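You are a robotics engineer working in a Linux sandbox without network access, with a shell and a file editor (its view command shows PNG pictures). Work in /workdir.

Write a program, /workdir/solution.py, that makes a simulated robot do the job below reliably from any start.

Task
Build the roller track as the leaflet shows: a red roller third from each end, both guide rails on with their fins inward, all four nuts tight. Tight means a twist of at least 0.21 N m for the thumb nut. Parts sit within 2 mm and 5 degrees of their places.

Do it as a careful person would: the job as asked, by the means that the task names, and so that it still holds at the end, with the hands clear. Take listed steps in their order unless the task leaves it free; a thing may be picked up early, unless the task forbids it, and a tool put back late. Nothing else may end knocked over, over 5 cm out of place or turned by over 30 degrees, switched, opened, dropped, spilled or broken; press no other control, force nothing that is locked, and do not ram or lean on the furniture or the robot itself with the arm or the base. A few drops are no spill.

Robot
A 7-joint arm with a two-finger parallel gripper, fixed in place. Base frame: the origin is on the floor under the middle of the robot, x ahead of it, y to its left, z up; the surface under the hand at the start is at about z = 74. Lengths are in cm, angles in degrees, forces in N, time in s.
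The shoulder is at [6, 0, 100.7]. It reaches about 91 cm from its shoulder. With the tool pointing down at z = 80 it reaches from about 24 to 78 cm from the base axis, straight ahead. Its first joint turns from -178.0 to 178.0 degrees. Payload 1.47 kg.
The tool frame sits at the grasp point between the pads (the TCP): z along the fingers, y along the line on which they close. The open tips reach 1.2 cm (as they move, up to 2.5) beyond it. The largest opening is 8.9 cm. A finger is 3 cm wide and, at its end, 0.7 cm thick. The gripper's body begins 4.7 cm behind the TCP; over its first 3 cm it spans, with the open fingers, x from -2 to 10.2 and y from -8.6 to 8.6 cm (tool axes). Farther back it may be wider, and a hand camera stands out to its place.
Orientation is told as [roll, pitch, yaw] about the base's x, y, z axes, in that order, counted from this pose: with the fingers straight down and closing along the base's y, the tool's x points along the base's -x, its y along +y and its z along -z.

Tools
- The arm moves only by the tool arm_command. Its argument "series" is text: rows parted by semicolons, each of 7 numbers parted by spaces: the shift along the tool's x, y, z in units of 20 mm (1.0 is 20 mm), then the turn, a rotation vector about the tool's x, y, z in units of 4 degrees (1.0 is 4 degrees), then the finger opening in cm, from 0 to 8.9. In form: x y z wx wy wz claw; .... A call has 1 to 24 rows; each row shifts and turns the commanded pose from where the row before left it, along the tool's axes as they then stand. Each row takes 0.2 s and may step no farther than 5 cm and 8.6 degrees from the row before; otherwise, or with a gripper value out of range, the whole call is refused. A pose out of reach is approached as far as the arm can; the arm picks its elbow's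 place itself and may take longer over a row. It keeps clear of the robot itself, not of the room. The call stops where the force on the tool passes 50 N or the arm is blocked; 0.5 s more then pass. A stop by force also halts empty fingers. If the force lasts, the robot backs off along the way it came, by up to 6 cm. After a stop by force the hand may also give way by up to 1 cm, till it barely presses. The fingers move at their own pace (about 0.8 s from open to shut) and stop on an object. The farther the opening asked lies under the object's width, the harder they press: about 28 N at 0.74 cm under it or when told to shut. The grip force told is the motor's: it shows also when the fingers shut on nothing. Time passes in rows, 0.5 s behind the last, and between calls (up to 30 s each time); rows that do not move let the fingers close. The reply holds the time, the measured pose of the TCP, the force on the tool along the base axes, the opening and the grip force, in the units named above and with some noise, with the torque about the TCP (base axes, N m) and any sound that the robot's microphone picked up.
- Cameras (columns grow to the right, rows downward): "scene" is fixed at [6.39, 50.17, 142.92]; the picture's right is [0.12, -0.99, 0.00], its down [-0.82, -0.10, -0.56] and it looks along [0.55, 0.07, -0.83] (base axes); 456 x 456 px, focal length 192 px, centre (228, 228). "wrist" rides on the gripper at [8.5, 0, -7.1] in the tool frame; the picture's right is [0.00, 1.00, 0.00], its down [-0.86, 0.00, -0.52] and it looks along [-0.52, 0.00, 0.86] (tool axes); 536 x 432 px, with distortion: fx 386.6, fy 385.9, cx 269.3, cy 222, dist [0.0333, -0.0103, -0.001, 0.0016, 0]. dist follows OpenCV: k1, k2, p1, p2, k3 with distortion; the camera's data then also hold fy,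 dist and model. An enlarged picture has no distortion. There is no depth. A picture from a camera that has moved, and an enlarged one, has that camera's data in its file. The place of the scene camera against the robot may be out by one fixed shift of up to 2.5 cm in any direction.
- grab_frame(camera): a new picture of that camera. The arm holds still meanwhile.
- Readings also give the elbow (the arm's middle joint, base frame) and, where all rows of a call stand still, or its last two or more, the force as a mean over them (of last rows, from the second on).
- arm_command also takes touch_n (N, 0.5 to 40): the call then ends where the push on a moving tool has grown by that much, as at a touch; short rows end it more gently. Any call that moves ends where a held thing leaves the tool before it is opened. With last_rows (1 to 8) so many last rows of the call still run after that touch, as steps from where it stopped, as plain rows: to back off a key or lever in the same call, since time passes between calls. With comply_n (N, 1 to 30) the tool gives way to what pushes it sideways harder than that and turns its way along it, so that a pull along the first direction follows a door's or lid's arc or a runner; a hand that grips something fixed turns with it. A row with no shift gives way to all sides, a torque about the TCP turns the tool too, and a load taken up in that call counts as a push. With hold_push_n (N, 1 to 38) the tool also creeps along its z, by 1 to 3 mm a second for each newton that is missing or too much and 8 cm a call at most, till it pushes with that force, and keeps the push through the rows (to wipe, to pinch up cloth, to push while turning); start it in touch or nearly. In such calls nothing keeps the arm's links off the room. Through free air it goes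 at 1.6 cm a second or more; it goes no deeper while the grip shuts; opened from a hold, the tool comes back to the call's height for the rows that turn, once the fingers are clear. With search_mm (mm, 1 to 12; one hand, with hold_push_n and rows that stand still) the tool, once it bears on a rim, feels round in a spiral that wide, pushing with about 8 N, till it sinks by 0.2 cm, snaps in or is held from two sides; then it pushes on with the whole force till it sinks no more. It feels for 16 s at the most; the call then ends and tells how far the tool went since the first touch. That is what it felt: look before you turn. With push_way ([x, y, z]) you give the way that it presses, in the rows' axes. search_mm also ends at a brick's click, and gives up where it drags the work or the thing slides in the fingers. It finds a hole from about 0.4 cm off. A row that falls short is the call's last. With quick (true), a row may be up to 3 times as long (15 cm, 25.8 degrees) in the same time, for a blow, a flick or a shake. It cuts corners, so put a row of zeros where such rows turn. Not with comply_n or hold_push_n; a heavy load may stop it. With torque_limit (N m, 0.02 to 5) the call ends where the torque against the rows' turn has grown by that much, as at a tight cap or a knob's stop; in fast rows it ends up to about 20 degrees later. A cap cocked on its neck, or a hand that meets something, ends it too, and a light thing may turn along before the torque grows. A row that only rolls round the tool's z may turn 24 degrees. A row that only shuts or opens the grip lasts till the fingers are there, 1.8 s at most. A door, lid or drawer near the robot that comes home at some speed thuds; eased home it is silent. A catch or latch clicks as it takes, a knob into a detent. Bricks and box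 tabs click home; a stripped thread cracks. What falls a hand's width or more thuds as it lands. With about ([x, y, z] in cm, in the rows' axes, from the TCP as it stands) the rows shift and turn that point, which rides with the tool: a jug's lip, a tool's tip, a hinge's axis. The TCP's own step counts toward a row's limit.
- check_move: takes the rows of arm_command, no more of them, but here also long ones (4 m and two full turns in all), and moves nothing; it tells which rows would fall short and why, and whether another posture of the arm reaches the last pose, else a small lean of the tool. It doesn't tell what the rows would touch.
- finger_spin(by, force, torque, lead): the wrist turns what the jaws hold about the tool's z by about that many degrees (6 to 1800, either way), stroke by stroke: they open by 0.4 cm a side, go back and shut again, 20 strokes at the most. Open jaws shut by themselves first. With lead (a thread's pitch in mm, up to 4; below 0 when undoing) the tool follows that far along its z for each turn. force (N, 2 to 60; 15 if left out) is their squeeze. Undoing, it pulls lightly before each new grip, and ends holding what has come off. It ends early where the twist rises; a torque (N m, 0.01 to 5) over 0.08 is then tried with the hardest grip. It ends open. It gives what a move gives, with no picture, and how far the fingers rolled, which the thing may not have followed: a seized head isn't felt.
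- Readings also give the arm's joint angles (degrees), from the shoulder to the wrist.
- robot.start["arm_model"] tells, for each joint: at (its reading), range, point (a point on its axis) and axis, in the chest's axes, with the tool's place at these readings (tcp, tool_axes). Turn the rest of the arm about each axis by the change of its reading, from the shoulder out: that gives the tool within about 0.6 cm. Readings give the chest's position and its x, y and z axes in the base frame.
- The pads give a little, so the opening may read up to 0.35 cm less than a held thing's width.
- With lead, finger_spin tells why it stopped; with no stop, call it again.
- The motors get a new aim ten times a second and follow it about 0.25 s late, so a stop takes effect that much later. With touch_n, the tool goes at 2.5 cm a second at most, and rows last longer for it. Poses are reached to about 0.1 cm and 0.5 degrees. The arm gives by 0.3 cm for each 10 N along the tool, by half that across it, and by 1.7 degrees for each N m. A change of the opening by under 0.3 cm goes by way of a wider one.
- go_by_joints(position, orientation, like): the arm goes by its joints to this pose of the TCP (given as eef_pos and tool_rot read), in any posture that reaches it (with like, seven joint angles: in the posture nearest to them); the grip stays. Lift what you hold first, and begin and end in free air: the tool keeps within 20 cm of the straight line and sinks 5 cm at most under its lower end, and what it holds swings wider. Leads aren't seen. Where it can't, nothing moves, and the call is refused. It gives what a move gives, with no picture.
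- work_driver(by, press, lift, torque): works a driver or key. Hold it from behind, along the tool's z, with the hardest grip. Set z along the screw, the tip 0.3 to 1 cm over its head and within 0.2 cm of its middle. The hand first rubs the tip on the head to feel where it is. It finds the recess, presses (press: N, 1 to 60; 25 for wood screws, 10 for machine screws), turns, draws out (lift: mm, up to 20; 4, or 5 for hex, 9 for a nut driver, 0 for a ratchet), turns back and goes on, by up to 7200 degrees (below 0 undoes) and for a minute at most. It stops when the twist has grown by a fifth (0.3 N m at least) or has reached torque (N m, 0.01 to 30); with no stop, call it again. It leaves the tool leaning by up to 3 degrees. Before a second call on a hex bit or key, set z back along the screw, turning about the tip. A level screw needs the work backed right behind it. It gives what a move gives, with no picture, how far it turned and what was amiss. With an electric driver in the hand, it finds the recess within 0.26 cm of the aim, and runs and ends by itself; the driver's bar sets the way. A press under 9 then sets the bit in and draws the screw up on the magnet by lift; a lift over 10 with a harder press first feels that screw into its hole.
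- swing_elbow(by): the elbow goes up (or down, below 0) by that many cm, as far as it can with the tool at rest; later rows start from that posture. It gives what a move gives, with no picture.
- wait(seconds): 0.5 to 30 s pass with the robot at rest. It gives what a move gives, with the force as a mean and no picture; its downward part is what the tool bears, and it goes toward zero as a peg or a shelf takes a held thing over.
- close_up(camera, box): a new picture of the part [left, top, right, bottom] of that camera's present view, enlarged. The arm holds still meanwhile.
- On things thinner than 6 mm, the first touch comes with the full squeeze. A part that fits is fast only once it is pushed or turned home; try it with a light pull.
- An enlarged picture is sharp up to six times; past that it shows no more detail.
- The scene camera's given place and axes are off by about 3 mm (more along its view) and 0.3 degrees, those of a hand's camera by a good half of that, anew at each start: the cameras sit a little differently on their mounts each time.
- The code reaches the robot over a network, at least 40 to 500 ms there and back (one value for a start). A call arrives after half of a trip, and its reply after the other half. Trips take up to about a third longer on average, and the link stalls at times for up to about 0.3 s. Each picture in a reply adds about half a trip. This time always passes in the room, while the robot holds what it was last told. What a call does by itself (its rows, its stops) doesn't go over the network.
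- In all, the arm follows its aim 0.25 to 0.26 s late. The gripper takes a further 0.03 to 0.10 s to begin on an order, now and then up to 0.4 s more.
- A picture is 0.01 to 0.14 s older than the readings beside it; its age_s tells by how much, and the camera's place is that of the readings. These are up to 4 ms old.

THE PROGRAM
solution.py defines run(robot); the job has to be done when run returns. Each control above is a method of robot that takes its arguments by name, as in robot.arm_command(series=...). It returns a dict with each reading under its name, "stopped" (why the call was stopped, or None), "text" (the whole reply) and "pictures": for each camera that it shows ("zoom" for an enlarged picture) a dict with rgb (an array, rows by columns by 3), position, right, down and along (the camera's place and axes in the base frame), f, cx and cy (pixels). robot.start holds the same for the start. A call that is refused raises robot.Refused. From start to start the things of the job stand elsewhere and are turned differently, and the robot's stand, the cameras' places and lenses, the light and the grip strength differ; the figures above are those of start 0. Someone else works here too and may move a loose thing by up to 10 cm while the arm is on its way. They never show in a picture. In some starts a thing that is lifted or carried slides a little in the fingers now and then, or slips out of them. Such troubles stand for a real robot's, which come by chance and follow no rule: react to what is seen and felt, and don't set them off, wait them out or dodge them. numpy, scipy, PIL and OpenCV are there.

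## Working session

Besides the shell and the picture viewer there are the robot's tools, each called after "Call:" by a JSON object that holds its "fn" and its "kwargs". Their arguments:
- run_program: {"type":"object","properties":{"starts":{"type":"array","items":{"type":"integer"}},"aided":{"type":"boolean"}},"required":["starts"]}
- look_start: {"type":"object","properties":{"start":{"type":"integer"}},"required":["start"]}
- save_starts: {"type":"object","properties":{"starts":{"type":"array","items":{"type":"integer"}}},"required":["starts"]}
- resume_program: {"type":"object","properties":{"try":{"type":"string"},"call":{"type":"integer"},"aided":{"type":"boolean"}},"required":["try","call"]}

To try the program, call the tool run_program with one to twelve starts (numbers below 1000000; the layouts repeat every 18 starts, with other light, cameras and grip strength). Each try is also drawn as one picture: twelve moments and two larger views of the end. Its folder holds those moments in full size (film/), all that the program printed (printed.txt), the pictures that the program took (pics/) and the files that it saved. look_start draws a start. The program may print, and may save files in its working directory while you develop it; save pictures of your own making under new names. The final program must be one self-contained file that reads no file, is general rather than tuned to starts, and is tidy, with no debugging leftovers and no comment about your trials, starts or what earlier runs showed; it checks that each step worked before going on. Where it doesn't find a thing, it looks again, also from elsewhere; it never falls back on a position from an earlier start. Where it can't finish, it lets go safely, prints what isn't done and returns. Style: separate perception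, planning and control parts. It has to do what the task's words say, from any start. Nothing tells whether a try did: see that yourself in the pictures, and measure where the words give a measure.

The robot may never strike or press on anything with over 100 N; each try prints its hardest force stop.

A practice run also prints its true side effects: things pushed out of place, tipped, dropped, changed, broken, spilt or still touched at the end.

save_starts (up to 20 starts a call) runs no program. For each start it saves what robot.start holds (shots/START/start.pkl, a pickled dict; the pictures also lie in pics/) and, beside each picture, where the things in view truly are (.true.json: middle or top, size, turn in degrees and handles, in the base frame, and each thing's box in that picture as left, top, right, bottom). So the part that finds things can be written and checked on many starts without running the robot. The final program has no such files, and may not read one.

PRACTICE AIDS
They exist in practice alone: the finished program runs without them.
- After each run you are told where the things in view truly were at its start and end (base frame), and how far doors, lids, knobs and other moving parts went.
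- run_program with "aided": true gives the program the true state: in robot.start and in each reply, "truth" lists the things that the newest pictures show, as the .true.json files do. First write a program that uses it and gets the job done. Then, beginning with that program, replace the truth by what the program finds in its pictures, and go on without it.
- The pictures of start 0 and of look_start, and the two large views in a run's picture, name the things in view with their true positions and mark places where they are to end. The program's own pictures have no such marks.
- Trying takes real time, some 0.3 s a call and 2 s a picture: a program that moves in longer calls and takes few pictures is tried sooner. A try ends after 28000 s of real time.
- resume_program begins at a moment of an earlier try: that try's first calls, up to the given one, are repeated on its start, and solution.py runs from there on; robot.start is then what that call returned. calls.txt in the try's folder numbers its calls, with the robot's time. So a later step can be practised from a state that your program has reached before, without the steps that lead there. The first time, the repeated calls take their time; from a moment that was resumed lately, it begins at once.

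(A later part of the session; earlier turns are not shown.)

```bash
cd /workdir/dev; cat src/p5_job.py
```

```text
# =============================================================================
# The job
# =============================================================================

ATTEMPTS = 8                       # for each place
TORQUES = (0.3, 0.3, 0.3, 0.26, 0.23)      # N m, by spell of turning; the last ones suit a grip that slips early


class Job:
    """Fills the places one by one, checking each step by sight or touch."""

    def __init__(self, robot):
        self.arm = Arm(robot)
        self.scene, self.stages = None, []
        self.load = None           # the part in the hand, where it was taken from
        self.held = None           # its pose in the tool's axes
        self.failed = []           # grasps that did not work
        self.troubled = False      # whether something may have fallen onto the frame

    def build(self):
        self.locate_frame()
        self.survey()
        for stage in self.stages:
            for _ in range(3):
                while self.vacancies(stage):
                    self.fill(self.vacancies(stage))
                self.review(stage)
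                if not self.vacancies(stage):
                    break
            else:
                raise Setback("parts do not stay in their places")
        self.review(self.all_places())

    def all_places(self):
        return [place for stage in self.stages for place in stage]

    def vacancies(self, among):
        return [place for place in among if not self.scene.has(place)]

    def unseen(self, kind):
        """Whether fewer loose parts of the kind are known than are needed; one may then lie on another."""
        return len(self.scene.loose(kind)) < sum(place.kind is kind for place in self.vacancies(self.all_places()))

    def fill(self, vacant):
        """Fills the first of these places; a rail goes to the side that it suits."""
        place = vacant[0]
        for attempt in range(ATTEMPTS):
            try:
                REC.note('=====', place.name, attempt)  #DEV
                if attempt:
                    self.take_in(self.look_at(place))
                self.fetch(place)
                if place.kind is RAIL:
                    place = min(vacant, key=lambda side: mismatch(self.load, side))
                if place.kind is NUT:
                    self.seat_nut(place)
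                else:
                    self.seat(place)
                self.confirm(place)
                return
            except Setback as setback:
                print(f"{place.name}: {setback}")
                REC.note('SETBACK', str(setback))  #DEV
                self.troubled = True
                self.clear_hand()
        raise Setback(f"gave up on the {place.name}")

    # ---- Moving and looking

    def go(self, goal, opening):
        """Tells whether the empty hand got to the goal."""
        return self.arm.move(*route(self.arm.aim, goal, self.arm.gap, self.scene), opening=opening, rest=2)

    def travel(self, goal, opening):
        if not self.go(goal, opening):
            raise Setback("the hand did not get where it was sent")

    def raise_elbow(self):
        """Brings the elbow back up if it has wandered to one side, or the forearm back if it has rolled over."""
        if abs(self.arm.joints[2]) > 40 or abs(self.arm.joints[4]) > 100:
            above = overview(self.scene.frame, self.arm.mount)
            self.arm.move(*route(self.arm.aim, above, self.arm.gap, self.scene))
            self.arm.swing(above)

    def look(self, goal=None):
        if goal is not None:
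            self.travel(goal, OPEN)
        view = self.arm.look()
        view.screens = self.scene.screens()
        return view

    def look_at(self, thing):
        kind = thing.kind
        return self.look(viewpoint(apply(thing.pose, kind.centre), kind.viewing_distance, self.arm.mount, self.scene))

    def take_in(self, view):
        """Updates the scene with what the view shows of the parts that are still needed."""
        self.scene.update(view, dict.fromkeys(place.kind for place in self.vacancies(self.all_places())))

    def locate_frame(self):
        """Sweeps the bench till the frame is in view, then measures it and the camera's mount from several sides."""
        arm, start = self.arm, bearing(self.arm.tool[:3, 3])
        for azimuth in sorted(range(-90, 121, 30), key=lambda azimuth: abs(azimuth - start)):
            arm.swing(survey_pose(azimuth))
            arm.wait()
            frame = find_frame(arm.look())
            if frame is None:
                continue
            self.scene, views = Scene(frame), []
            for tool in frame_viewpoints(frame, arm.mount):
                self.go(tool, OPEN)
                views.append(arm.look())
            frame, correction, fit = measure_frame(views, frame)
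            REC.note('frame', frame[:3, 3], heading(frame[:, 0]), correction[:3, 3], rotation_vector(correction[:3, :3]), fit.support)  #DEV
            if fit.support > 0.82:
                self.scene, self.stages, arm.correction = Scene(frame), places(frame), correction
                _pk.dump((frame, correction), open('cal.pkl', 'wb'))  #DEV
                return
        raise Setback("the frame is not to be seen")

    def survey(self):
        frame = self.scene.frame
        views = [self.look(tool) for tool in lookouts(frame)[:3]]
        self.scene.tint, self.scene.leaflet = bench_tint(views, frame), find_leaflet(views, frame)
        if self.scene.leaflet is None and self.go(survey_pose(bearing(frame[:3, 3]), lean=50), OPEN):
            self.scene.leaflet = find_leaflet([self.look()] + views, frame)
        for view in views:
            view.screens = self.scene.screens()
            self.take_in(view)
        REC.note('leaflet', None if self.scene.leaflet is None else self.scene.leaflet[:3, 3], [(p.kind.name, p.pose[:3, 3].round(1).tolist(), round(float(p.sureness), 2)) for p in self.scene.parts])  #DEV

    def review(self, among):
        """Looks these places over, and counts as vacant those whose part is not seen there."""
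        view = self.look(overview(self.scene.frame, self.arm.mount))
        for place in among:
            if not self.in_place(place, view):
                self.scene.vacate(place)

    def in_place(self, place, view):
        """Whether the view, or failing that a second one with it, shows the part in place; a rail takes two."""
        if place.kind is not RAIL and seen_in_place(place, [view]):
            return True
        return seen_in_place(place, [view, self.look_at(place)])

    def find(self, place):
        """A loose part for the place, with a fresh close view of it."""
        elsewhere = iter(lookouts(self.scene.frame) + [overview(self.scene.frame, self.arm.mount)])
        for _ in range(40):
            hint = choose_part(place, self.scene, self.failed)
            if hint is None:
                lookout = next(elsewhere, None)
                if lookout is None:
                    break
                if self.go(lookout, OPEN):
                    self.take_in(self.look())
                continue
            self.scene.forget(hint)
            view, known = self.look_at(hint), list(self.scene.parts)
            self.take_in(view)
            fresh = [part for part in self.scene.loose(place.kind) if not any(part is old for old in known)]
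            REC.note('hint', hint.pose[:3, 3], float(hint.sureness), [(p.pose[:3, 3].round(1).tolist(), round(float(p.sureness), 2)) for p in fresh])  #DEV
            part = min(fresh, key=lambda part: spacing(part.pose, hint.pose), default=None)
            if part is not None and spacing(part.pose, hint.pose) < 1.5:
                if part.sureness > 0.55:
                    return part, view
                self.scene.forget(part)
        raise Setback(f"no loose {place.kind.name} is to be seen")

    def find_fallen(self, kind):
        """A roller that lies on the frame since a setback, if there is one, and a view of it."""
        if not (self.troubled and kind in ROLLERS):
            return None, None
        views = [self.look() for tool in inspection_viewpoints(self.scene.frame, self.arm.mount) if self.go(tool, OPEN)]
        part = fallen_roller(kind, views, self.scene) if len(views) > 2 else None
        self.troubled = part is not None
        if part is None:
            return None, None
        for other in self.scene.loose(kind):
            if self.scene.over_frame(other.pose[:3, 3]):
                self.scene.forget(other)
        return part, views[0]

    def measure(self, part, view):
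        """The part as further views show it, from more sides if it lies oddly; None if it is no longer there."""
        grasp, views = self.plan_grasp(part, view), [view]
        if grasp is not None:
            views.append(self.look(hover(grasp.tool, self.scene)))
        placement, plain = refit(part, views, self.scene.bench)
        if not plain:
            views += [self.look(tool) for tool in side_viewpoints(part, self.arm.mount, self.scene)]
            placement, _ = refit(part, views, self.scene.bench, [placement])
        part = self.scene.replace(part, placement)
        if still_there(part, views[-1]):
            return part
        REC.note('moved')  #DEV
        self.scene.forget(part)
        self.take_in(views[-1])
        return None

    # ---- Taking hold

    def fetch(self, place):
        """Ends with a part for the place in the hand, or with a nut that already sits on the place's stud."""
        for _ in range(7):
            self.raise_elbow()
            part, view = self.find_fallen(place.kind)
            if part is None:
                part, view = self.find(place)
                part = self.measure(part, view)
            if part is None:
                continue
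            if on_stud(part, place):
                return self.scene.forget(part)
            grasp = self.plan_grasp(part, view)
            if grasp is None:
                self.drag(part, view)
            elif grasp.release is None:
                return self.pick(part, grasp)
            elif part.kind is NUT:
                self.reposition(part, grasp, view)
            else:
                self.right_rail(part, grasp)
        raise Setback("could not get hold of the part")

    def bench_round(self, part, view):
        return free_bench(view, part, self.scene) if part.kind.underside(part.pose) < self.scene.bench + 0.3 else None

    def plan_grasp(self, part, view):
        return choose_grasp(part, self.scene, self.scene.obstacles(but=part), self.bench_round(part, view), self.failed)

    def pick(self, part, grasp):
        arm = self.arm
        REC.note('grasp', grasp.tool[:3, 3], 'tw', twist(grasp.tool), 'lean', lean_of(grasp.tool), grasp.opening, grasp.cost, grasp.release)  #DEV
        self.failed.append(grasp.tool)
        self.travel(hover(grasp.tool, self.scene), grasp.opening)
        arm.settle(raised(grasp.tool, 2.0), tolerance=0.07 if part.kind is NUT else 0.12)
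        touched = arm.lower(arm.tool[2, 3] - grasp.tool[2, 3], 4, step=0.4)
        if touched and arm.tool[2, 3] - grasp.tool[2, 3] > part.kind.shortfall:
            if part.kind is RAIL and self.unseen(RAIL):
                arm.slide(brushing_shift(part, self.failed), 6)
            raise Setback("the fingers met something on the way down")
        arm.grip(0)
        if not arm.holds(part.kind):
            raise Setback("the fingers did not close on the part")
        self.scene.forget(part)
        self.held = squared_up(part.kind, inverse(arm.tool) @ part.pose)
        self.load = part._replace(pose=arm.tool @ self.held)
        self.failed.pop()

    def check_load(self):
        """Notes where to look for the load if it is no longer between the fingers."""
        if self.load is not None and not self.arm.holds(self.load.kind):
            kind, last = self.load.kind, self.arm.tool @ self.held
            self.load = None
            spot = np.r_[apply(last, kind.centre)[:2], self.scene.bench]
            self.scene.parts.append(Part(kind, kind.resting(spot, turn("z", heading(last[:3, 0]))), 1.0))
            raise Setback("the part slipped out of the fingers")

    def drag(self, part, view):
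        """Slides a part that lies too close to something out into the open."""
        arm, drag = self.arm, choose_drag(part, self.scene, self.failed, self.bench_round(part, view))
        self.failed.append(part.pose if drag is None else drag.tool)
        if drag is None:
            raise Setback("there is no room for the fingers")
        REC.note('drag', drag.tool[:3, 3], drag.shift)  #DEV
        self.travel(hover(drag.tool, self.scene), 0)
        arm.settle(raised(drag.tool, 2.0), tolerance=0.1)
        if arm.lower(2.4, 3, step=0.2) and arm.tool[2, 3] - drag.tool[2, 3] < 0.3:
            arm.slide(drag.shift, 6)
            self.scene.replace(part, shifted(part.pose, drag.shift))
        arm.move(hover(arm.aim, self.scene), step=1.5)

    def reposition(self, part, grasp, view):
        """Puts a nut that is far away or not upright down again, nearer or turned towards upright."""
        views = chain([view], (self.look(tool) for tool in margin_viewpoints(self.scene.frame, self.arm.mount)))
        for view in views:
            placement = choose_resting_place(part, grasp, self.scene, free_bench(view, part, self.scene))
            if placement is not None:
                self.pick(part, grasp)
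                return self.put_down(placement @ inverse(part.pose) @ grasp.tool @ self.held)
        self.failed.append(grasp.tool)
        raise Setback("there is no free spot for the nut")

    def right_rail(self, part, grasp):
        """Stands a rail that has fallen over on the rollers, and tips it onto its plate."""
        choice = choose_righting_place(part, grasp, self.scene)
        if choice is None:
            self.failed.append(grasp.tool)
            raise Setback("there is no room to turn the rail over")
        placement, way = choice
        self.scene.forget(part)
        self.pick(part._replace(kind=FALLEN_RAIL), grasp)
        self.put_down(placement, 2.5 * way)
        self.scene.parts.append(Part(RAIL, pose(placement[:3, 3], turn("z", heading(placement[:3, 0]))), 1.0))

    # ---- Putting down

    def carry(self, goal):
        """Takes the load to above the tool pose `goal`."""
        arm = self.arm
        path = carrying_route(arm.aim, goal, self.load.kind, self.held, self.scene)
        REC.hook(self, path)  #DEV
        arrived = arm.move(*path, step=2.1, rest=2)
        self.check_load()
        if not arrived:
            raise Setback("the part did not get where it was sent")

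    def approach(self, place, height, points, tolerance):
        """Brings the load that high over the place, by where the camera shows it in the fingers."""
        arm = self.arm
        self.carry(placing_pose(place, self.held, arm.tool))
        held = fit_held(place.kind, arm.look(), self.held)
        if held is None:
            arm.wait()
            self.check_load()
            raise Setback("the part is not where it should be in the fingers")
        self.held = held
        goal = raised(placing_pose(place, held, arm.tool), height)
        if spacing(goal, arm.aim) > 0.5:
            self.carry(goal)
        arm.settle(goal, apply(held, points), tolerance)
        self.check_load()
        REC.note('miss', apply(inverse(place.pose), apply(arm.tool @ held, points)))  #DEV

    def height_over(self, place):
        return (self.arm.tool @ self.held)[2, 3] - place.pose[2, 3]

    def let_go(self, retreat=None):
        arm = self.arm
        arm.grip(self.load.kind.width + 2 * self.load.kind.leeway)
        self.load = None
        if retreat is not None:
            arm.move(shifted(arm.aim, retreat), step=0.4, touch_n=8)
        arm.move(hover(arm.aim, self.scene), step=1.5)

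    def put_down(self, placement, retreat=None):
        """Leaves the load lying loose at that pose; the open fingers may first retreat by a shift."""
        arm, tool = self.arm, placement @ inverse(self.held)
        self.carry(tool)
        arm.settle(raised(tool, 1.2), tolerance=0.15)
        arm.lower(1.7, 3)
        self.check_load()
        self.scene.parts.append(self.load._replace(pose=placement))
        self.let_go(retreat)

    def press_home(self, place, slack):
        """Lowers the load, a little harder each time that it catches on an edge; tells whether it went home."""
        for push in (4, 7, 7):
            self.arm.lower(self.height_over(place) + 0.3, push)
            self.check_load()
            REC.note('height', self.height_over(place), apply(inverse(place.pose), apply(self.arm.tool @ self.held, place.kind.ends))[[0, -1]])  #DEV
            if self.height_over(place) < slack:
                return True
        return False

    def seat(self, place):
        """Puts a roller into its slots, or a rail over its studs."""
        if place.kind is RAIL:
            height, points, tolerance, slack = 1.9, box((-STUD_X, STUD_X), (0,), (0,)), 0.07, 0.45
        else:
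            height, points, tolerance, slack = 1.4, place.kind.ends, 0.08, 0.35
        for _ in range(3):
            self.approach(place, height, points, tolerance)
            if self.press_home(place, slack):
                return self.let_go()
        raise Setback("the part does not go home")

    def seat_nut(self, place):
        """Sets the nut on its stud, unless it is there already, and screws it down."""
        arm = self.arm
        if self.load is None:
            tool = at_tip(apply(place.pose, (0, 0, ON_STUD + FLOOR_GAP)), hand_rotation(bearing(place.pose[:3, 3])))
            self.travel(hover(tool, self.scene), NUT.width + 1.4)
            arm.settle(raised(tool, 2.0), tolerance=0.07)
            if arm.lower(2.0, 3, step=0.3):
                raise Setback("the fingers met something on the way down")
        else:
            self.start_nut(place)
        self.tighten(place)

    def start_nut(self, place):
        """Lowers the nut till the stud's tip is in its hole, and leaves the hand in line with the stud."""
        def entered():
            return abs(self.height_over(place) - ON_STUD) < 0.09

        arm = self.arm
        for _ in range(3):
            self.approach(place, 1.3, [(0, 0, 0)], 0.05)
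            touched = arm.lower(self.height_over(place) - 0.2, 3, step=0.1)
            self.check_load()
            REC.note('height', self.height_over(place), apply(inverse(place.pose), (arm.tool @ self.held)[:3, 3]))  #DEV
            if touched and (entered() or arm.feel_in() or entered()):
                self.check_load()
                REC.note('height', self.height_over(place), apply(inverse(place.pose), (arm.tool @ self.held)[:3, 3]))  #DEV
                if self.height_over(place) > 0.35 and spacing(arm.tool @ self.held, place.pose) < 0.55:
                    break
        else:
            raise Setback("the nut does not go onto its stud")
        self.load = None
        if spacing(arm.tool, place.pose) > 0.25:
            arm.grip(NUT.width + 1.2)
            self.centre_on(place)

    def centre_on(self, place):
        tool = self.arm.tool
        self.arm.move(pose((*place.pose[:2, 3], tool[2, 3]), hand_rotation(heading(tool[:3, 0]))))

    def tighten(self, place):
        """Turns the nut till the twist rises, then feels whether it is down on the rail."""
        arm = self.arm
        for torque in TORQUES:
            arm.screw(torque)
            if arm.stopped:
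                break
            self.centre_on(place)
        if "torque asked" not in (arm.stopped or ""):
            raise Setback(f"the nut did not get tight: {arm.stopped or 'it goes on turning'}")
        top = at_tip(apply(place.pose, (0, 0, NUT_HEIGHT)), hand_rotation(heading(arm.tool[:3, 0])))
        arm.move(raised(top, 1.5), step=1.0)
        arm.grip(0)
        touched = arm.lower(2.0, 3)
        excess = arm.tool[2, 3] - top[2, 3]
        REC.note('nut top', excess, touched)  #DEV
        arm.move(hover(arm.aim, self.scene), step=1.5)
        if not touched or excess > 0.25:
            raise Setback("the nut is not down on the rail")

    def confirm(self, place):
        self.arm.grip(OPEN)
        if not self.in_place(place, self.look()):
            raise Setback("the part is not seen in its place")
        self.scene.filled.append(place)

    def clear_hand(self):
        """Puts back what the hand holds, and lifts the hand clear of the work."""
        arm = self.arm
        if self.load is not None:
            try:
                self.put_down(self.load.pose)
            except Setback as setback:
                print(f"{setback} while it was being put back")
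        if self.load is not None:
            arm.lower(arm.tool[2, 3] - self.scene.bench, 3, step=0.4)
            self.let_go()
        if self.scene is not None and arm.tool[2, 3] < self.scene.bench + SAFE_HEIGHT - 0.5:
            if arm.opening == 0:
                arm.grip(min(OPEN, arm.gap + 0.6))
            arm.move(hover(arm.aim, self.scene), step=1.5)

    def report(self):
        if not self.stages:
            return "Not done: nothing has been built."
        left = [place.name for place in self.vacancies(self.all_places())]
        return f"Not done: {', '.join(left)}." if left else "The roller track is built."


def run(robot):
    job = Job(robot)
    for step in (job.build, job.clear_hand):
        try:
            step()
        except Setback as setback:
            print(f"Stopped: {setback}")
    print(job.report())
```

```bash
cd /workdir/dev; cat src/p3_plan.py
```

```text
# =============================================================================
# Planning
# =============================================================================

SHOULDER = np.array([6.0, 0.0, 100.7])
WRIST_BACK, WRIST_ASIDE = 24.7, 7.6        # from the TCP to the wrist's middle joint
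UPPER_ARM, FOREARM, FOREARM_KINK = 29.8, 35.1, 12.75
SAFE_HEIGHT = 10.5                 # of the TCP above the bench, at which the fingers clear all the work
CLUTTER_HEIGHT = 2.4               # of rests and loose parts
LEANS = range(-20, 61, 5)          # of the hand at the bench; beyond these the camera or the wrist would touch
MOST_TWIST = 135                   # of the hand against the arm

FLOOR_GAP = 0.25                   # fingertips above what lies under them
FIN_GRIP_X = 8.0                   # near enough to the rail's end for the camera to see the hole
RIGHTING_LEANS = (48, 41, 34)      # of the hand that lets go of a fallen rail, which then tips onto its plate

Grasp = namedtuple("Grasp", "tool opening cost release", defaults=[None])
Grasp.__doc__ = "How to take a part; `release` is the hand's lean to put it down with, if it cannot go on to its place."
Drag = namedtuple("Drag", "tool shift")


def places(frame):
    """The places to fill, stage by stage, in the leaflet's order."""
    def slots(kind, indices):
        return [Place(kind, frame @ flat_pose(SLOT_X[i], 0, SEAT_Z, 90), f"{kind.name} in slot {i + 1}") for i in indices]

    sides = {"near": -1, "far": 1}
    black = sorted(set(range(len(SLOT_X))) - set(RED_SLOTS), key=lambda i: abs(SLOT_X[i]))
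    return [slots(RED_ROLLER, RED_SLOTS), slots(BLACK_ROLLER, black),
            [Place(RAIL, frame @ flat_pose(0, side * STUD_Y, FRAME_TOP, 90 + 90 * side), f"{name} guide rail")
             for name, side in sides.items()],
            [Place(NUT, frame @ flat_pose(end * STUD_X, side * STUD_Y, FRAME_TOP + RAIL_THICKNESS, 0), f"{name} {hand} nut")
             for name, side in sides.items() for hand, end in (("left", -1), ("right", 1))]]


# ---- What the arm can do -----------------------------------------------------

def hand_rotation(camera_heading, lean=0.0):
    """The hand with its camera on the side of that heading, and its fingers leaning out towards it."""
    return turn("z", camera_heading + 180) @ turn("y", lean) @ HAND_DOWN


def bearing(point):
    return heading(point[:2] - SHOULDER[:2])


def lean_of(tool):
    return 180 - tilt(tool)


def twist(tool):
    """How far the camera's side of the hand is turned from pointing away from the robot."""
    return wrap(heading(tool[:3, 0]) - bearing(tool[:3, 3]))


def strain(tool):
    """A cost for the arm's posture: high with the wrist straight, infinite out of reach or with the wrist too low."""
    along = tool[:3, 2]
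    wrist = tool[:3, 3] - WRIST_BACK * along - SHOULDER
    aside = wrist - along * (wrist @ along)
    wrist = wrist - WRIST_ASIDE * aside / np.linalg.norm(aside)
    stretch = np.linalg.norm(wrist)
    hanging = lean_of(tool) > 52 and abs(twist(tool)) < 28 and tool[2, 3] < BENCH_Z + SAFE_HEIGHT
    if not 14 < stretch < 63.3 or abs(twist(tool)) > MOST_TWIST or hanging:
        return np.inf
    droop = np.degrees(np.arccos((FOREARM ** 2 + stretch ** 2 - UPPER_ARM ** 2) / (2 * FOREARM * stretch))
                       - np.arcsin(wrist[2] / stretch)) + FOREARM_KINK
    forearm = turn("z", heading(wrist)) @ turn("y", droop)[:, 0]
    bend = np.degrees(np.arccos(np.clip(forearm @ along, -1, 1)))
    return max(0, 20 - bend) / 20 + (twist(tool) / 180) ** 2 + max(0, lean_of(tool) - 45) * max(0, 65 - abs(twist(tool))) / 400


def upright_posture(azimuth):
    return [azimuth, -20, 0, 120, 0, 50, 0]


def filled_box(solid, step):
    low, high = solid.min(axis=0), solid.max(axis=0)
    return box(*(np.linspace(a, b, int(np.ceil((b - a) / step)) + 1) for a, b in zip(low, high)))


@lru_cache(maxsize=None)
def hand_points(gap):
    """Points that fill the fingers, and points that fill the rest of the hand with its camera."""
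    half = max(5.5, 4.15 + gap / 2)
    body = [box((-2, 2), (-half, half), (-4.7, -8)), box((-2, 10.2), (-5, 5), (-4.7, -12)),
            box((-4.5, 4.5), (-6, 6), (-8, -26))]
    return (np.vstack([filled_box(solid, 0.5) for solid in finger_solids(gap)]),
            np.vstack([filled_box(solid, 2.0) for solid in body]))


def room(points, blocks):
    """The least distance between the points and the blocks."""
    middle = points.mean(axis=0)
    radius = np.linalg.norm(points - middle, axis=1).max()
    return min([block.distance(points).min() for block in blocks if block.distance(middle) < radius + 3], default=3.0)


def hand_room(tool, gap, blocks):
    fingers, body = (apply(tool, points) for points in hand_points(gap))
    return min(room(fingers, blocks), room(body, blocks) - 0.8)


def turning(start, goal):
    """How far the hand turns round the upright between two poses, by the way that does not wind up the wrist."""
    return twist(goal) - twist(start) + bearing(goal[:3, 3]) - bearing(start[:3, 3])


def route(start, goal, gap, scene):
    """Poses that lead to the goal above the work, clear of the leaflet, and without winding up the wrist."""
    safe = scene.bench + SAFE_HEIGHT
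    first, last = (raised(end, max(0, safe - end[2, 3])) for end in (start, goal))
    shares = np.linspace(0, 1, 9)[1:-1]
    clearances = [hand_room(between(first, last, share), gap, scene.board()) for share in shares]
    ends = min(hand_room(end, gap, scene.board()) for end in (first, last))
    if abs(turning(start, goal)) < 150 and min(clearances) > min(ends - 0.2, 1.5):
        return [first, last, goal]
    above = np.r_[scene.frame[:2, 3], max(first[2, 3], last[2, 3])]
    return [first, pose(above, hand_rotation(bearing(above) + (twist(start) + twist(goal)) / 2)), last, goal]


def level_path(start, goal, corners):
    """Poses, a short step apart, that lead by way of the corners from one pose to above the other."""
    spots = np.array([start[:3, 3], *corners, goal[:3, 3]])
    runs = np.cumsum(np.r_[0, np.linalg.norm(np.diff(spots[:, :2], axis=0), axis=1) + 1e-6])
    spin = turning(start, goal)
    unturned = swung(goal, -spin)
    angle = abs(spin) + np.linalg.norm(rotation_vector(start[:3, :3].T @ unturned[:3, :3]))
    return [pose([np.interp(share * runs[-1], runs, spots[:, axis]) for axis in (0, 1)] + [start[2, 3]],
                 swung(between(start, unturned, share), share * spin)[:3, :3])
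            for share in np.linspace(0, 1, int(max(runs[-1] / 2, angle / 5)) + 2)]


def carrying_route(start, goal, kind, held, scene):
    """Poses that take a part to above the goal, low over what lies under it, and a nut round the rollers."""
    corners = apply(scene.frame, box((-19, 19), (-11.5, 11.5), (0,)))
    detours = [[], [scene.frame[:3, 3]], [apply(scene.frame, (0, -9, 0))]]
    if kind is NUT:
        detours += [[corner] for corner in corners] + list(permutations(corners, 2))
    load = apply(held, filled_box(np.vstack(kind.solids + kind.covers), 1.0))

    def board_room(tool):
        tool = raised(tool, 3)
        return min(hand_room(tool, kind.width, scene.board()), room(apply(tool, load), scene.board()))

    def cost(path):
        exposure = sum(scene.over_frame(tool[:3, 3]) for tool in path) if kind is NUT else 0
        return len(path) + 3 * exposure + 1000 * max(0, needed - min(map(board_room, path[1::2])))

    needed = min(1.7, board_room(start), board_room(goal)) - 0.4
    path = min((level_path(start, goal, detour) for detour in detours), key=cost)
    points = np.vstack([load, *(filled_box(solid, 1.0) for solid in finger_solids(kind.width)), hand_points(kind.width)[1]])
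    blocks, lifts = scene.work(), []
    for tool in path:
        placed = apply(tool, points)
        placed = placed[placed[:, 2] < placed[:, 2].min() + 6]
        tops = np.max([block.top_near(placed, 1.5) for block in blocks], axis=0).clip(scene.bench + CLUTTER_HEIGHT)
        lifts.append(np.max(tops + kind.headroom - placed[:, 2]))
    path = [raised(tool, max(lifts[max(0, index - 1):index + 2])) for index, tool in enumerate(path)]
    return path[:1] + path


# ---- Where to look from ------------------------------------------------------

def camera_aimed_at(point, distance, rotation, mount):
    """The tool pose that puts the point in the middle of the picture."""
    return pose(point - rotation @ apply(mount, (0, 0, distance)), rotation)


def survey_pose(azimuth, radius=47, lean=38):
    return pose(SHOULDER + turn("z", azimuth) @ (radius, 0, 12), hand_rotation(azimuth, lean))


def viewpoint(point, distance, mount, scene, lean=22, swing=0):
    """A pose that shows the point from about that distance, lean and side, as the arm and the leaflet allow."""
    def cost(option):
        tool, other_lean = option
        return strain(tool) + abs(other_lean - lean) / 60 + max(0, 2 - hand_room(tool, OPEN, scene.board()))

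    options = [(camera_aimed_at(point, distance, hand_rotation(bearing(point) + swing, other), mount), other)
               for other in range(-8, 65, 6)]
    return min(options, key=cost)[0]


def side_viewpoints(part, mount, scene):
    """Two poses that show a part closely from sides as far apart as the arm and the leaflet allow."""
    middle, tools = apply(part.pose, part.kind.centre), []
    for side in (-1, 1):
        options = (camera_aimed_at(middle, 0.7 * part.kind.viewing_distance, hand_rotation(bearing(middle) + side * swing, lean), mount)
                   for lean, swing in product((0, 20, 40, 55), (80, 55, 30)))
        tools += [tool for tool in options if strain(tool) < np.inf and hand_room(tool, OPEN, scene.obstacles()) > 1][:1]
    return tools


def margin_viewpoints(frame, mount):
    """Poses that show the bench behind the frame and in front of it."""
    return [camera_aimed_at(apply(frame, (0, y, 0)), 38, hand_rotation(heading(frame[:3, 1]), lean), mount)
            for y, lean in ((12, 30), (-8, 15))]


def frame_viewpoints(frame, mount):
    """Poses that show the frame from sides far enough apart to tell the error of the camera's mount."""
    ahead = heading(frame[:3, 1])
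    return [camera_aimed_at(apply(frame, (x, y, FRAME_TOP)), distance, hand_rotation(ahead + swing, lean), mount)
            for x, y, swing, lean, distance in ((0, 3, 0, 25, 32), (0, 3, 80, 0, 28), (-11, 3, 0, 0, 18),
                                                (11, 3, 0, 0, 18), (0, 3, -80, 0, 28))]


def inspection_viewpoints(frame, mount):
    """Poses that show what lies on the frame: from above, from both ends and from behind."""
    ahead = heading(frame[:3, 1])
    return [camera_aimed_at(apply(frame, (x, y, FRAME_TOP)), distance, hand_rotation(ahead + swing, lean), mount)
            for x, y, swing, lean, distance in ((0, -1.5, 0, 25, 36), (-2, 0, 80, 0, 34), (0, -3, 0, -8, 27),
                                                (2, 0, -80, 0, 34))]


def lookouts(frame):
    """Poses that show the bench round the frame: first the likely places, then nearer and wider ones."""
    middle = bearing(frame[:3, 3])
    return ([survey_pose(middle + swing) for swing in (0, 34, -34)]
            + [survey_pose(middle + swing, 42, 5) for swing in (-40, 0, 40)]
            + [survey_pose(middle + swing, 58, 30) for swing in (45, 15, -15, -45)])


def overview(frame, mount):
    """A pose that shows all the places."""
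    return camera_aimed_at(apply(frame, (0, -1.5, FRAME_TOP)), 36, hand_rotation(heading(frame[:3, 1]), 25), mount)


def mismatch(part, place):
    """How far the part would have to be turned round the upright."""
    return abs(wrap(heading(part.pose[:3, 0]) - heading(place.pose[:3, 0])))


def troubles(part, failed):
    """How many of the failed tool poses were at this part."""
    return sum(part.kind.blocks(part.pose)[0].distance((tool @ PADS)[:3, 3]) < 2 for tool in failed)


def choose_part(place, scene, failed):
    """A part that lies on the work, or else one that suits the place, is surely seen and has given no trouble."""
    def cost(part):
        if part.kind is NUT:
            effort = spacing(part.pose, place.pose)
        elif part.kind is RAIL:
            effort = mismatch(part, place) / 6 + 60 * (tilt(part.pose) > 35) - 25 * (part.pose[2, 3] - scene.bench)
        else:
            ends = apply(inverse(scene.frame), [part.pose[:3, 3], place.pose[:3, 3]])[:, 0]
            effort = spacing(part.pose, scene.frame) + 30 * (ends.prod() < 0)
        effort -= 100 * scene.over_frame(part.pose[:3, 3])
        return effort + (40 if part.kind is RAIL else 100) * (1 - part.sureness) + 20 * troubles(part, failed)

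    return min(scene.loose(place.kind), key=cost, default=None)


# ---- How to take hold --------------------------------------------------------

def above_floor(tool, gap, floor):
    """The pose, raised if need be till its fingers end at the height `floor`."""
    return raised(tool, max(0, floor - apply(tool, finger_corners(gap))[:, 2].min()))


def finger_corners(gap):
    return np.vstack(finger_solids(gap))


def at_tip(point, rotation, x=0.0):
    """The tool pose that brings the end of the shut fingers, `x` off their middle, to the point."""
    return pose(point - rotation @ (x, 0, TIP), rotation)


def along_part(part, end):
    """The hand upright over the part, with its camera towards that end."""
    return part.pose[:3, :3] @ hand_rotation(90 - 90 * end)


def roller_grasps(part, scene):
    for end, shift, lean, opening, depth in product((1, -1), (0, 1.5, -1.5, 3, -3), (0, 15, 30), (2.4, 1.9), (0.6, 0.3, 0.15)):
        rotation = along_part(part, end) @ turn("y", lean)
        tool = at_tip(apply(part.pose, (end * shift, 0, -depth)), rotation)
        cost = abs(shift) / 2 + lean / 10 + (2.4 - opening) + 5 * (0.6 - depth)
        yield Grasp(above_floor(tool, opening, scene.bench + 0.15), opening, cost)


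def rail_grasps(part, scene):
    return chain(fin_grasps(part) if tilt(part.pose) < 60 else (), plate_grasps(part) if tilt(part.pose) > 35 else ())


def fin_grasps(part):
    for end, lean, play in product((1, -1), (0, 6, -6, 12, -12, 18, -18), (0.6, 0.3)):
        opening = FIN_THICKNESS + 2 * play + round(1.6 * abs(np.sin(np.radians(lean))), 1)
        spot = apply(part.pose, (end * FIN_GRIP_X, FIN_Y, RAIL_THICKNESS + FLOOR_GAP))
        tool = at_tip(spot, along_part(part, end) @ turn("x", lean))
        yield Grasp(above_floor(tool, opening, spot[2]), opening, abs(lean) / 6 + 0.6 - play)


def plate_grasps(part):
    """A rail that has fallen over is taken by the upper edge of its plate; on the fin's side only its ends are bare."""
    up = np.sign(part.pose[2, 1])
    edge, runs = (RAIL_FRONT, (-13.4, 13.4)) if up > 0 else (RAIL_BACK, (0, -6, 6, -13.4, 13.4))
    for run, end, lean, play in product(runs, (1, -1), range(-42, 43, 6), (0.5, 0.3)):
        rotation = part.pose[:3, :3] @ turn("x", -90 * up) @ hand_rotation(90 - 90 * end) @ turn("x", lean)
        tool = at_tip(apply(part.pose, (run, edge - up * 0.65, RAIL_THICKNESS / 2)) + 0.65 * rotation[:, 2], rotation)
        opening = RAIL_THICKNESS + 2 * play + round(1.3 * abs(np.sin(np.radians(lean))), 1)
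        cost = 6 + abs(run) / 10 + (lean / 20) ** 2 + (lean_of(tool) / 25) ** 2 + 0.5 - play
        yield Grasp(above_floor(tool, opening, RAIL.underside(part.pose) + FLOOR_GAP), opening, cost, RIGHTING_LEANS[0])


@lru_cache(maxsize=None)
def nut_pinch(*states):
    """Where in the tool's axes to have a nut's head, and how far inside the pads that is.

    The states are pairs of the hand's lean and the nut's slant, at which the fingers must clear what the nut rests on.
    """
    xs, depths = np.linspace(-FINGER_HALF_WIDTH, FINGER_HALF_WIDTH, 61), []
    for lean, slant in states:
        height = -NUT.underside(NUT.centred(np.zeros(3), turn("y", slant))) - (FLOOR_GAP if slant == lean == 0 else 0.16)
        corner = (FINGER_HALF_WIDTH + np.sign(lean) * xs) * abs(np.sin(np.radians(lean)))
        depths.append((height - corner) / np.cos(np.radians(lean)))
    depths = np.min(depths, axis=0)
    holds = np.minimum(depths, FINGER_HALF_WIDTH - np.abs(xs))
    best = np.argmax(holds - 0.01 * np.abs(xs))
    return np.array([xs[best], 0, TIP - depths[best]]), holds[best]


def nut_moves(slant, sense):
    """Leans at which to take and to release a nut, with the slant that this leaves and a cost.

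    Leaning the hand farther out turns the nut towards upright if `sense` is 1, and away from it if that is -1.  An
    upside-down nut goes on its edge first.  A nut that is let go nearly upright or on edge falls the rest of the way.
    """
    for lean, (goal, slack) in product(LEANS, ((0, 20), (90, 10), (180, 0))):
        release = int(np.clip(lean + sense * (slant - goal), LEANS[0], LEANS[-1]))
        left = slant - sense * (release - lean)
        if goal < slant + 45 and abs(left - goal) <= slack:
            yield lean, release, left, 3 + goal / 6 + (abs(lean) + abs(release)) / 16 + abs(left - goal) / 8


def nut_grasps(part, scene):
    middle, slant = apply(part.pose, NUT_HEAD), int(round(tilt(part.pose)))
    if slant % 180:
        ways = [(heading(part.pose[:3, 2]), 1), (heading(part.pose[:3, 2]) + 180, -1)]
    else:
        ways = [(bearing(middle) + swing, -1) for swing in range(-120, 121, 10)]
    for way, sense in ways:
        for lean, release, left, cost in nut_moves(slant, sense):
            head, hold = nut_pinch((lean, slant), (release, left))
            rotation = hand_rotation(way, lean)
            if slant == lean == 0:
                cost, release = 0, None
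            for play in (0.55, 0.3) * int(hold > 0.1):
                yield Grasp(pose(middle - rotation @ head, rotation), 2 * (NUT_RADIUS + play),
                            cost + (0.55 - play) + 4 * max(0, 0.5 - hold), release)


GRASPS = {RED_ROLLER: roller_grasps, BLACK_ROLLER: roller_grasps, RAIL: rail_grasps, NUT: nut_grasps}


def hover(tool, scene):
    return raised(tool, max(6.0, scene.bench + SAFE_HEIGHT - tool[2, 3]))


def bench_room(tool, gap, bare, scene):
    """The room on the bench round the part of the fingers that is as low as loose things are."""
    fingers = apply(tool, hand_points(gap)[0])
    return bare(fingers[fingers[:, 2] < max(scene.bench + 2, fingers[:, 2].min() + 0.1)]).min()


def choose_grasp(part, scene, blocks, bare=None, failed=(), least=0.1):
    """The easiest grasp with room for the hand, unlike the failed ones.

    `bare` tells the room on the bench.  It can be misled by marks and shadows, so it rules a grasp out only where the
    part has given trouble.
    """
    best, wary = Grasp(None, None, np.inf), least > 0.1 or troubles(part, failed)
    for grasp in sorted(GRASPS[part.kind](part, scene), key=lambda grasp: grasp.cost):
        if grasp.cost >= best.cost:
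            break
        repeats = sum((grasp.tool[:3, 1] @ tool[:3, 1]) ** 2 for tool in failed if spacing(tool, grasp.tool) < 1.2)
        cost = grasp.cost + strain(grasp.tool) + strain(hover(grasp.tool, scene)) + 2 * repeats
        if cost >= best.cost or repeats > 2.5:
            continue
        space = hand_room(grasp.tool, grasp.opening, blocks)
        seen = space if bare is None or space < least else min(space, bench_room(grasp.tool, grasp.opening, bare, scene))
        cost += 3 * max(0, 0.7 - seen)
        if cost < best.cost and (seen if wary else space) >= least:
            best = grasp._replace(cost=cost)
    return best if best.tool is not None else None


def pressing_poses(part):
    """Upright poses in which the shut fingers rest on the part: on an upright rail, behind its fin or beyond it."""
    if part.kind is RAIL and tilt(part.pose) > 35:
        spots = [max(box((x,), (RAIL_BACK, RAIL_FRONT), (0, RAIL_THICKNESS)), key=part.pose[2, :3].dot) for x in (0, -4, 4)]
    elif part.kind is RAIL:
        spots = [(x, y, RAIL_THICKNESS) for x, y in ((0, -0.68), (-13.2, 0.3), (13.2, 0.3), (-13.2, 0.9), (13.2, 0.9))]
    else:
        spots = [(0, 0, NUT_HEIGHT if part.kind is NUT else ROLLER_RADIUS)]
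    for spot, swing in product(spots, range(0, 360, 180 if part.kind is RAIL else 45)):
        yield at_tip(apply(part.pose, spot), hand_rotation(heading(part.pose[:3, 0]) + swing))


def choose_drag(part, scene, failed, bare=None):
    """The shortest slide under the fingertips that takes the part to where it can be grasped."""
    blocks = scene.obstacles(but=part)
    body = filled_box(part.kind.solids[0], 0.7)
    spine = np.linspace(*part.kind.ends[[0, -1]], 12)

    def leeway(step):
        placement = shifted(part.pose, step)
        seen = np.inf if bare is None else bare(apply(placement, spine)).min() - part.kind.half_size[1] / 2
        return min(0.35, room(apply(placement, body), blocks), seen)

    tools = [tool for tool in pressing_poses(part)
             if strain(tool) + strain(hover(tool, scene)) < np.inf and hand_room(tool, 0, blocks) > 0.05]
    tools.sort(key=lambda tool: sum(spacing(tool, other) < 1.5 for other in failed))
    for length, swing in product((1, 1.5, 2, 3, 4, 6, 8, 11), (90, -90, 45, -45, 135, -135, 0, 180)):
        shift = turn("z", heading(part.pose[:3, 0]) + swing) @ (length, 0, 0)
        steps = [shift * share for share in np.linspace(0, 1, int(length) + 2)]
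        moved = part._replace(pose=shifted(part.pose, shift))
        if min(map(leeway, steps)) < leeway(steps[0]) - 0.05 or not choose_grasp(moved, scene, blocks, bare, failed, 0.6):
            continue
        for tool in tools:
            if all(hand_room(stop, 0, blocks) > 0.05 and strain(stop) < np.inf
                   for stop in (shifted(tool, step) for step in steps)):
                return Drag(tool, shift)
    return None if bare is None else choose_drag(part, scene, failed)


def brushing_shift(rail, failed):
    """The slide that takes off what lies on a rail: away from its fin first, then to and fro."""
    return turn("z", heading(rail.pose[:3, 0]) + 90 + 180 * troubles(rail, failed)) @ (3.5, 0, 0)


def easier(part, grasp, scene, blocks):
    """Whether a nut that has been put down at its pose can be taken upright, or else more easily than by this grasp."""
    middle, slant = apply(part.pose, NUT_HEAD), 90 * round(tilt(part.pose) / 90)
    if slant == 0:
        beyond = middle + turn("z", bearing(middle)) @ (1.0, 0, -1)
        return strain(hover(at_tip(beyond, hand_rotation(bearing(middle))), scene)) < np.inf
    settled = NUT.resting(np.r_[middle[:2], scene.bench], turn("z", heading(part.pose[:3, 2])) @ turn("y", slant))
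    following = choose_grasp(part._replace(pose=settled), scene, blocks, least=0.8)
    return following is not None and following.cost < min(grasp.cost - 2, slant / 6)


def choose_resting_place(part, grasp, scene, bare):
    """The pose in which to put a nut down beside the frame, so that the next grasp is an easier one."""
    blocks, held, options = scene.obstacles(but=part), inverse(grasp.tool) @ part.pose, []
    for x, y in product(range(-18, 19, 3), (-12, 12, 13.5, 15)):
        spot = apply(scene.frame, (x, y, 0))
        space = min(bare(spot[None])[0], room(spot[None] + (0, 0, 0.5), blocks) + 1.5)
        for swing in range(-120, 121, 15) if space > 2.6 else ():
            placement = NUT.resting(spot, hand_rotation(bearing(spot) + swing, grasp.release) @ held[:3, :3])
            tool = placement @ inverse(held)
            cost = strain(tool) + strain(hover(tool, scene)) + max(0, 4.5 - space) + spacing(tool, grasp.tool) / 20
            options.append((cost + (y < 0), placement, tool))
    for cost, placement, tool in sorted(options, key=lambda option: option[0]):
        if cost < np.inf and hand_room(tool, grasp.opening, blocks) > 1 and bench_room(tool, grasp.opening, bare, scene) > 0.7 \
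                and easier(part._replace(pose=placement), grasp, scene, blocks):
            return placement
    return None


def choose_righting_place(part, grasp, scene):
    """The pose in which to stand a fallen rail on the rollers, leaning towards upright, and the way that it will tip."""
    up, blocks = np.sign(part.pose[2, 1]), scene.obstacles(but=part)
    held = squared_up(FALLEN_RAIL, inverse(grasp.tool) @ part.pose)

    def option(yaw, y, lean):
        along = (scene.frame @ flat_pose(0, 0, 0, yaw))[:3, :3]
        placement = RAIL.resting(apply(scene.frame, (0, y, FRAME_TOP)), along @ turn("x", up * (90 - lean)))
        tool = placement @ inverse(held)
        cost = strain(tool) + strain(hover(tool, scene)) + abs(turning(grasp.tool, tool)) / 90 + abs(y) / 4 + up * lean / 10
        return cost if hand_room(raised(tool, 0.15), grasp.opening, blocks) > 0.1 else np.inf, placement, up * along[:, 1]

    options = (option(*choice) for choice in product((0, 180), (0, -2, 2, -3.5, 3.5), RIGHTING_LEANS))
    cost, placement, way = min(options, key=lambda result: result[0])
    return (placement, way) if cost < np.inf else None


# ---- How to put down ---------------------------------------------------------

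def on_stud(part, place):
    return part.kind is NUT and tilt(part.pose) < 20 and spacing(part.pose, place.pose) < 0.4


def placing_pose(place, held, tool):
    """The tool pose that brings a part, held at `held` in the tool's axes, to the place."""
    if place.kind is NUT:
        rotation = hand_rotation(bearing(place.pose[:3, 3]))
        return pose(place.pose[:3, 3] - rotation @ held[:3, 3], rotation)
    options = [place.pose @ flat_pose(0, 0, 0, yaw) @ inverse(held) for yaw in ((0, 180) if place.kind in ROLLERS else (0,))]
    return min(options, key=lambda option: abs(twist(option)) + 0.01 * abs(twist(option) - twist(tool)))
```

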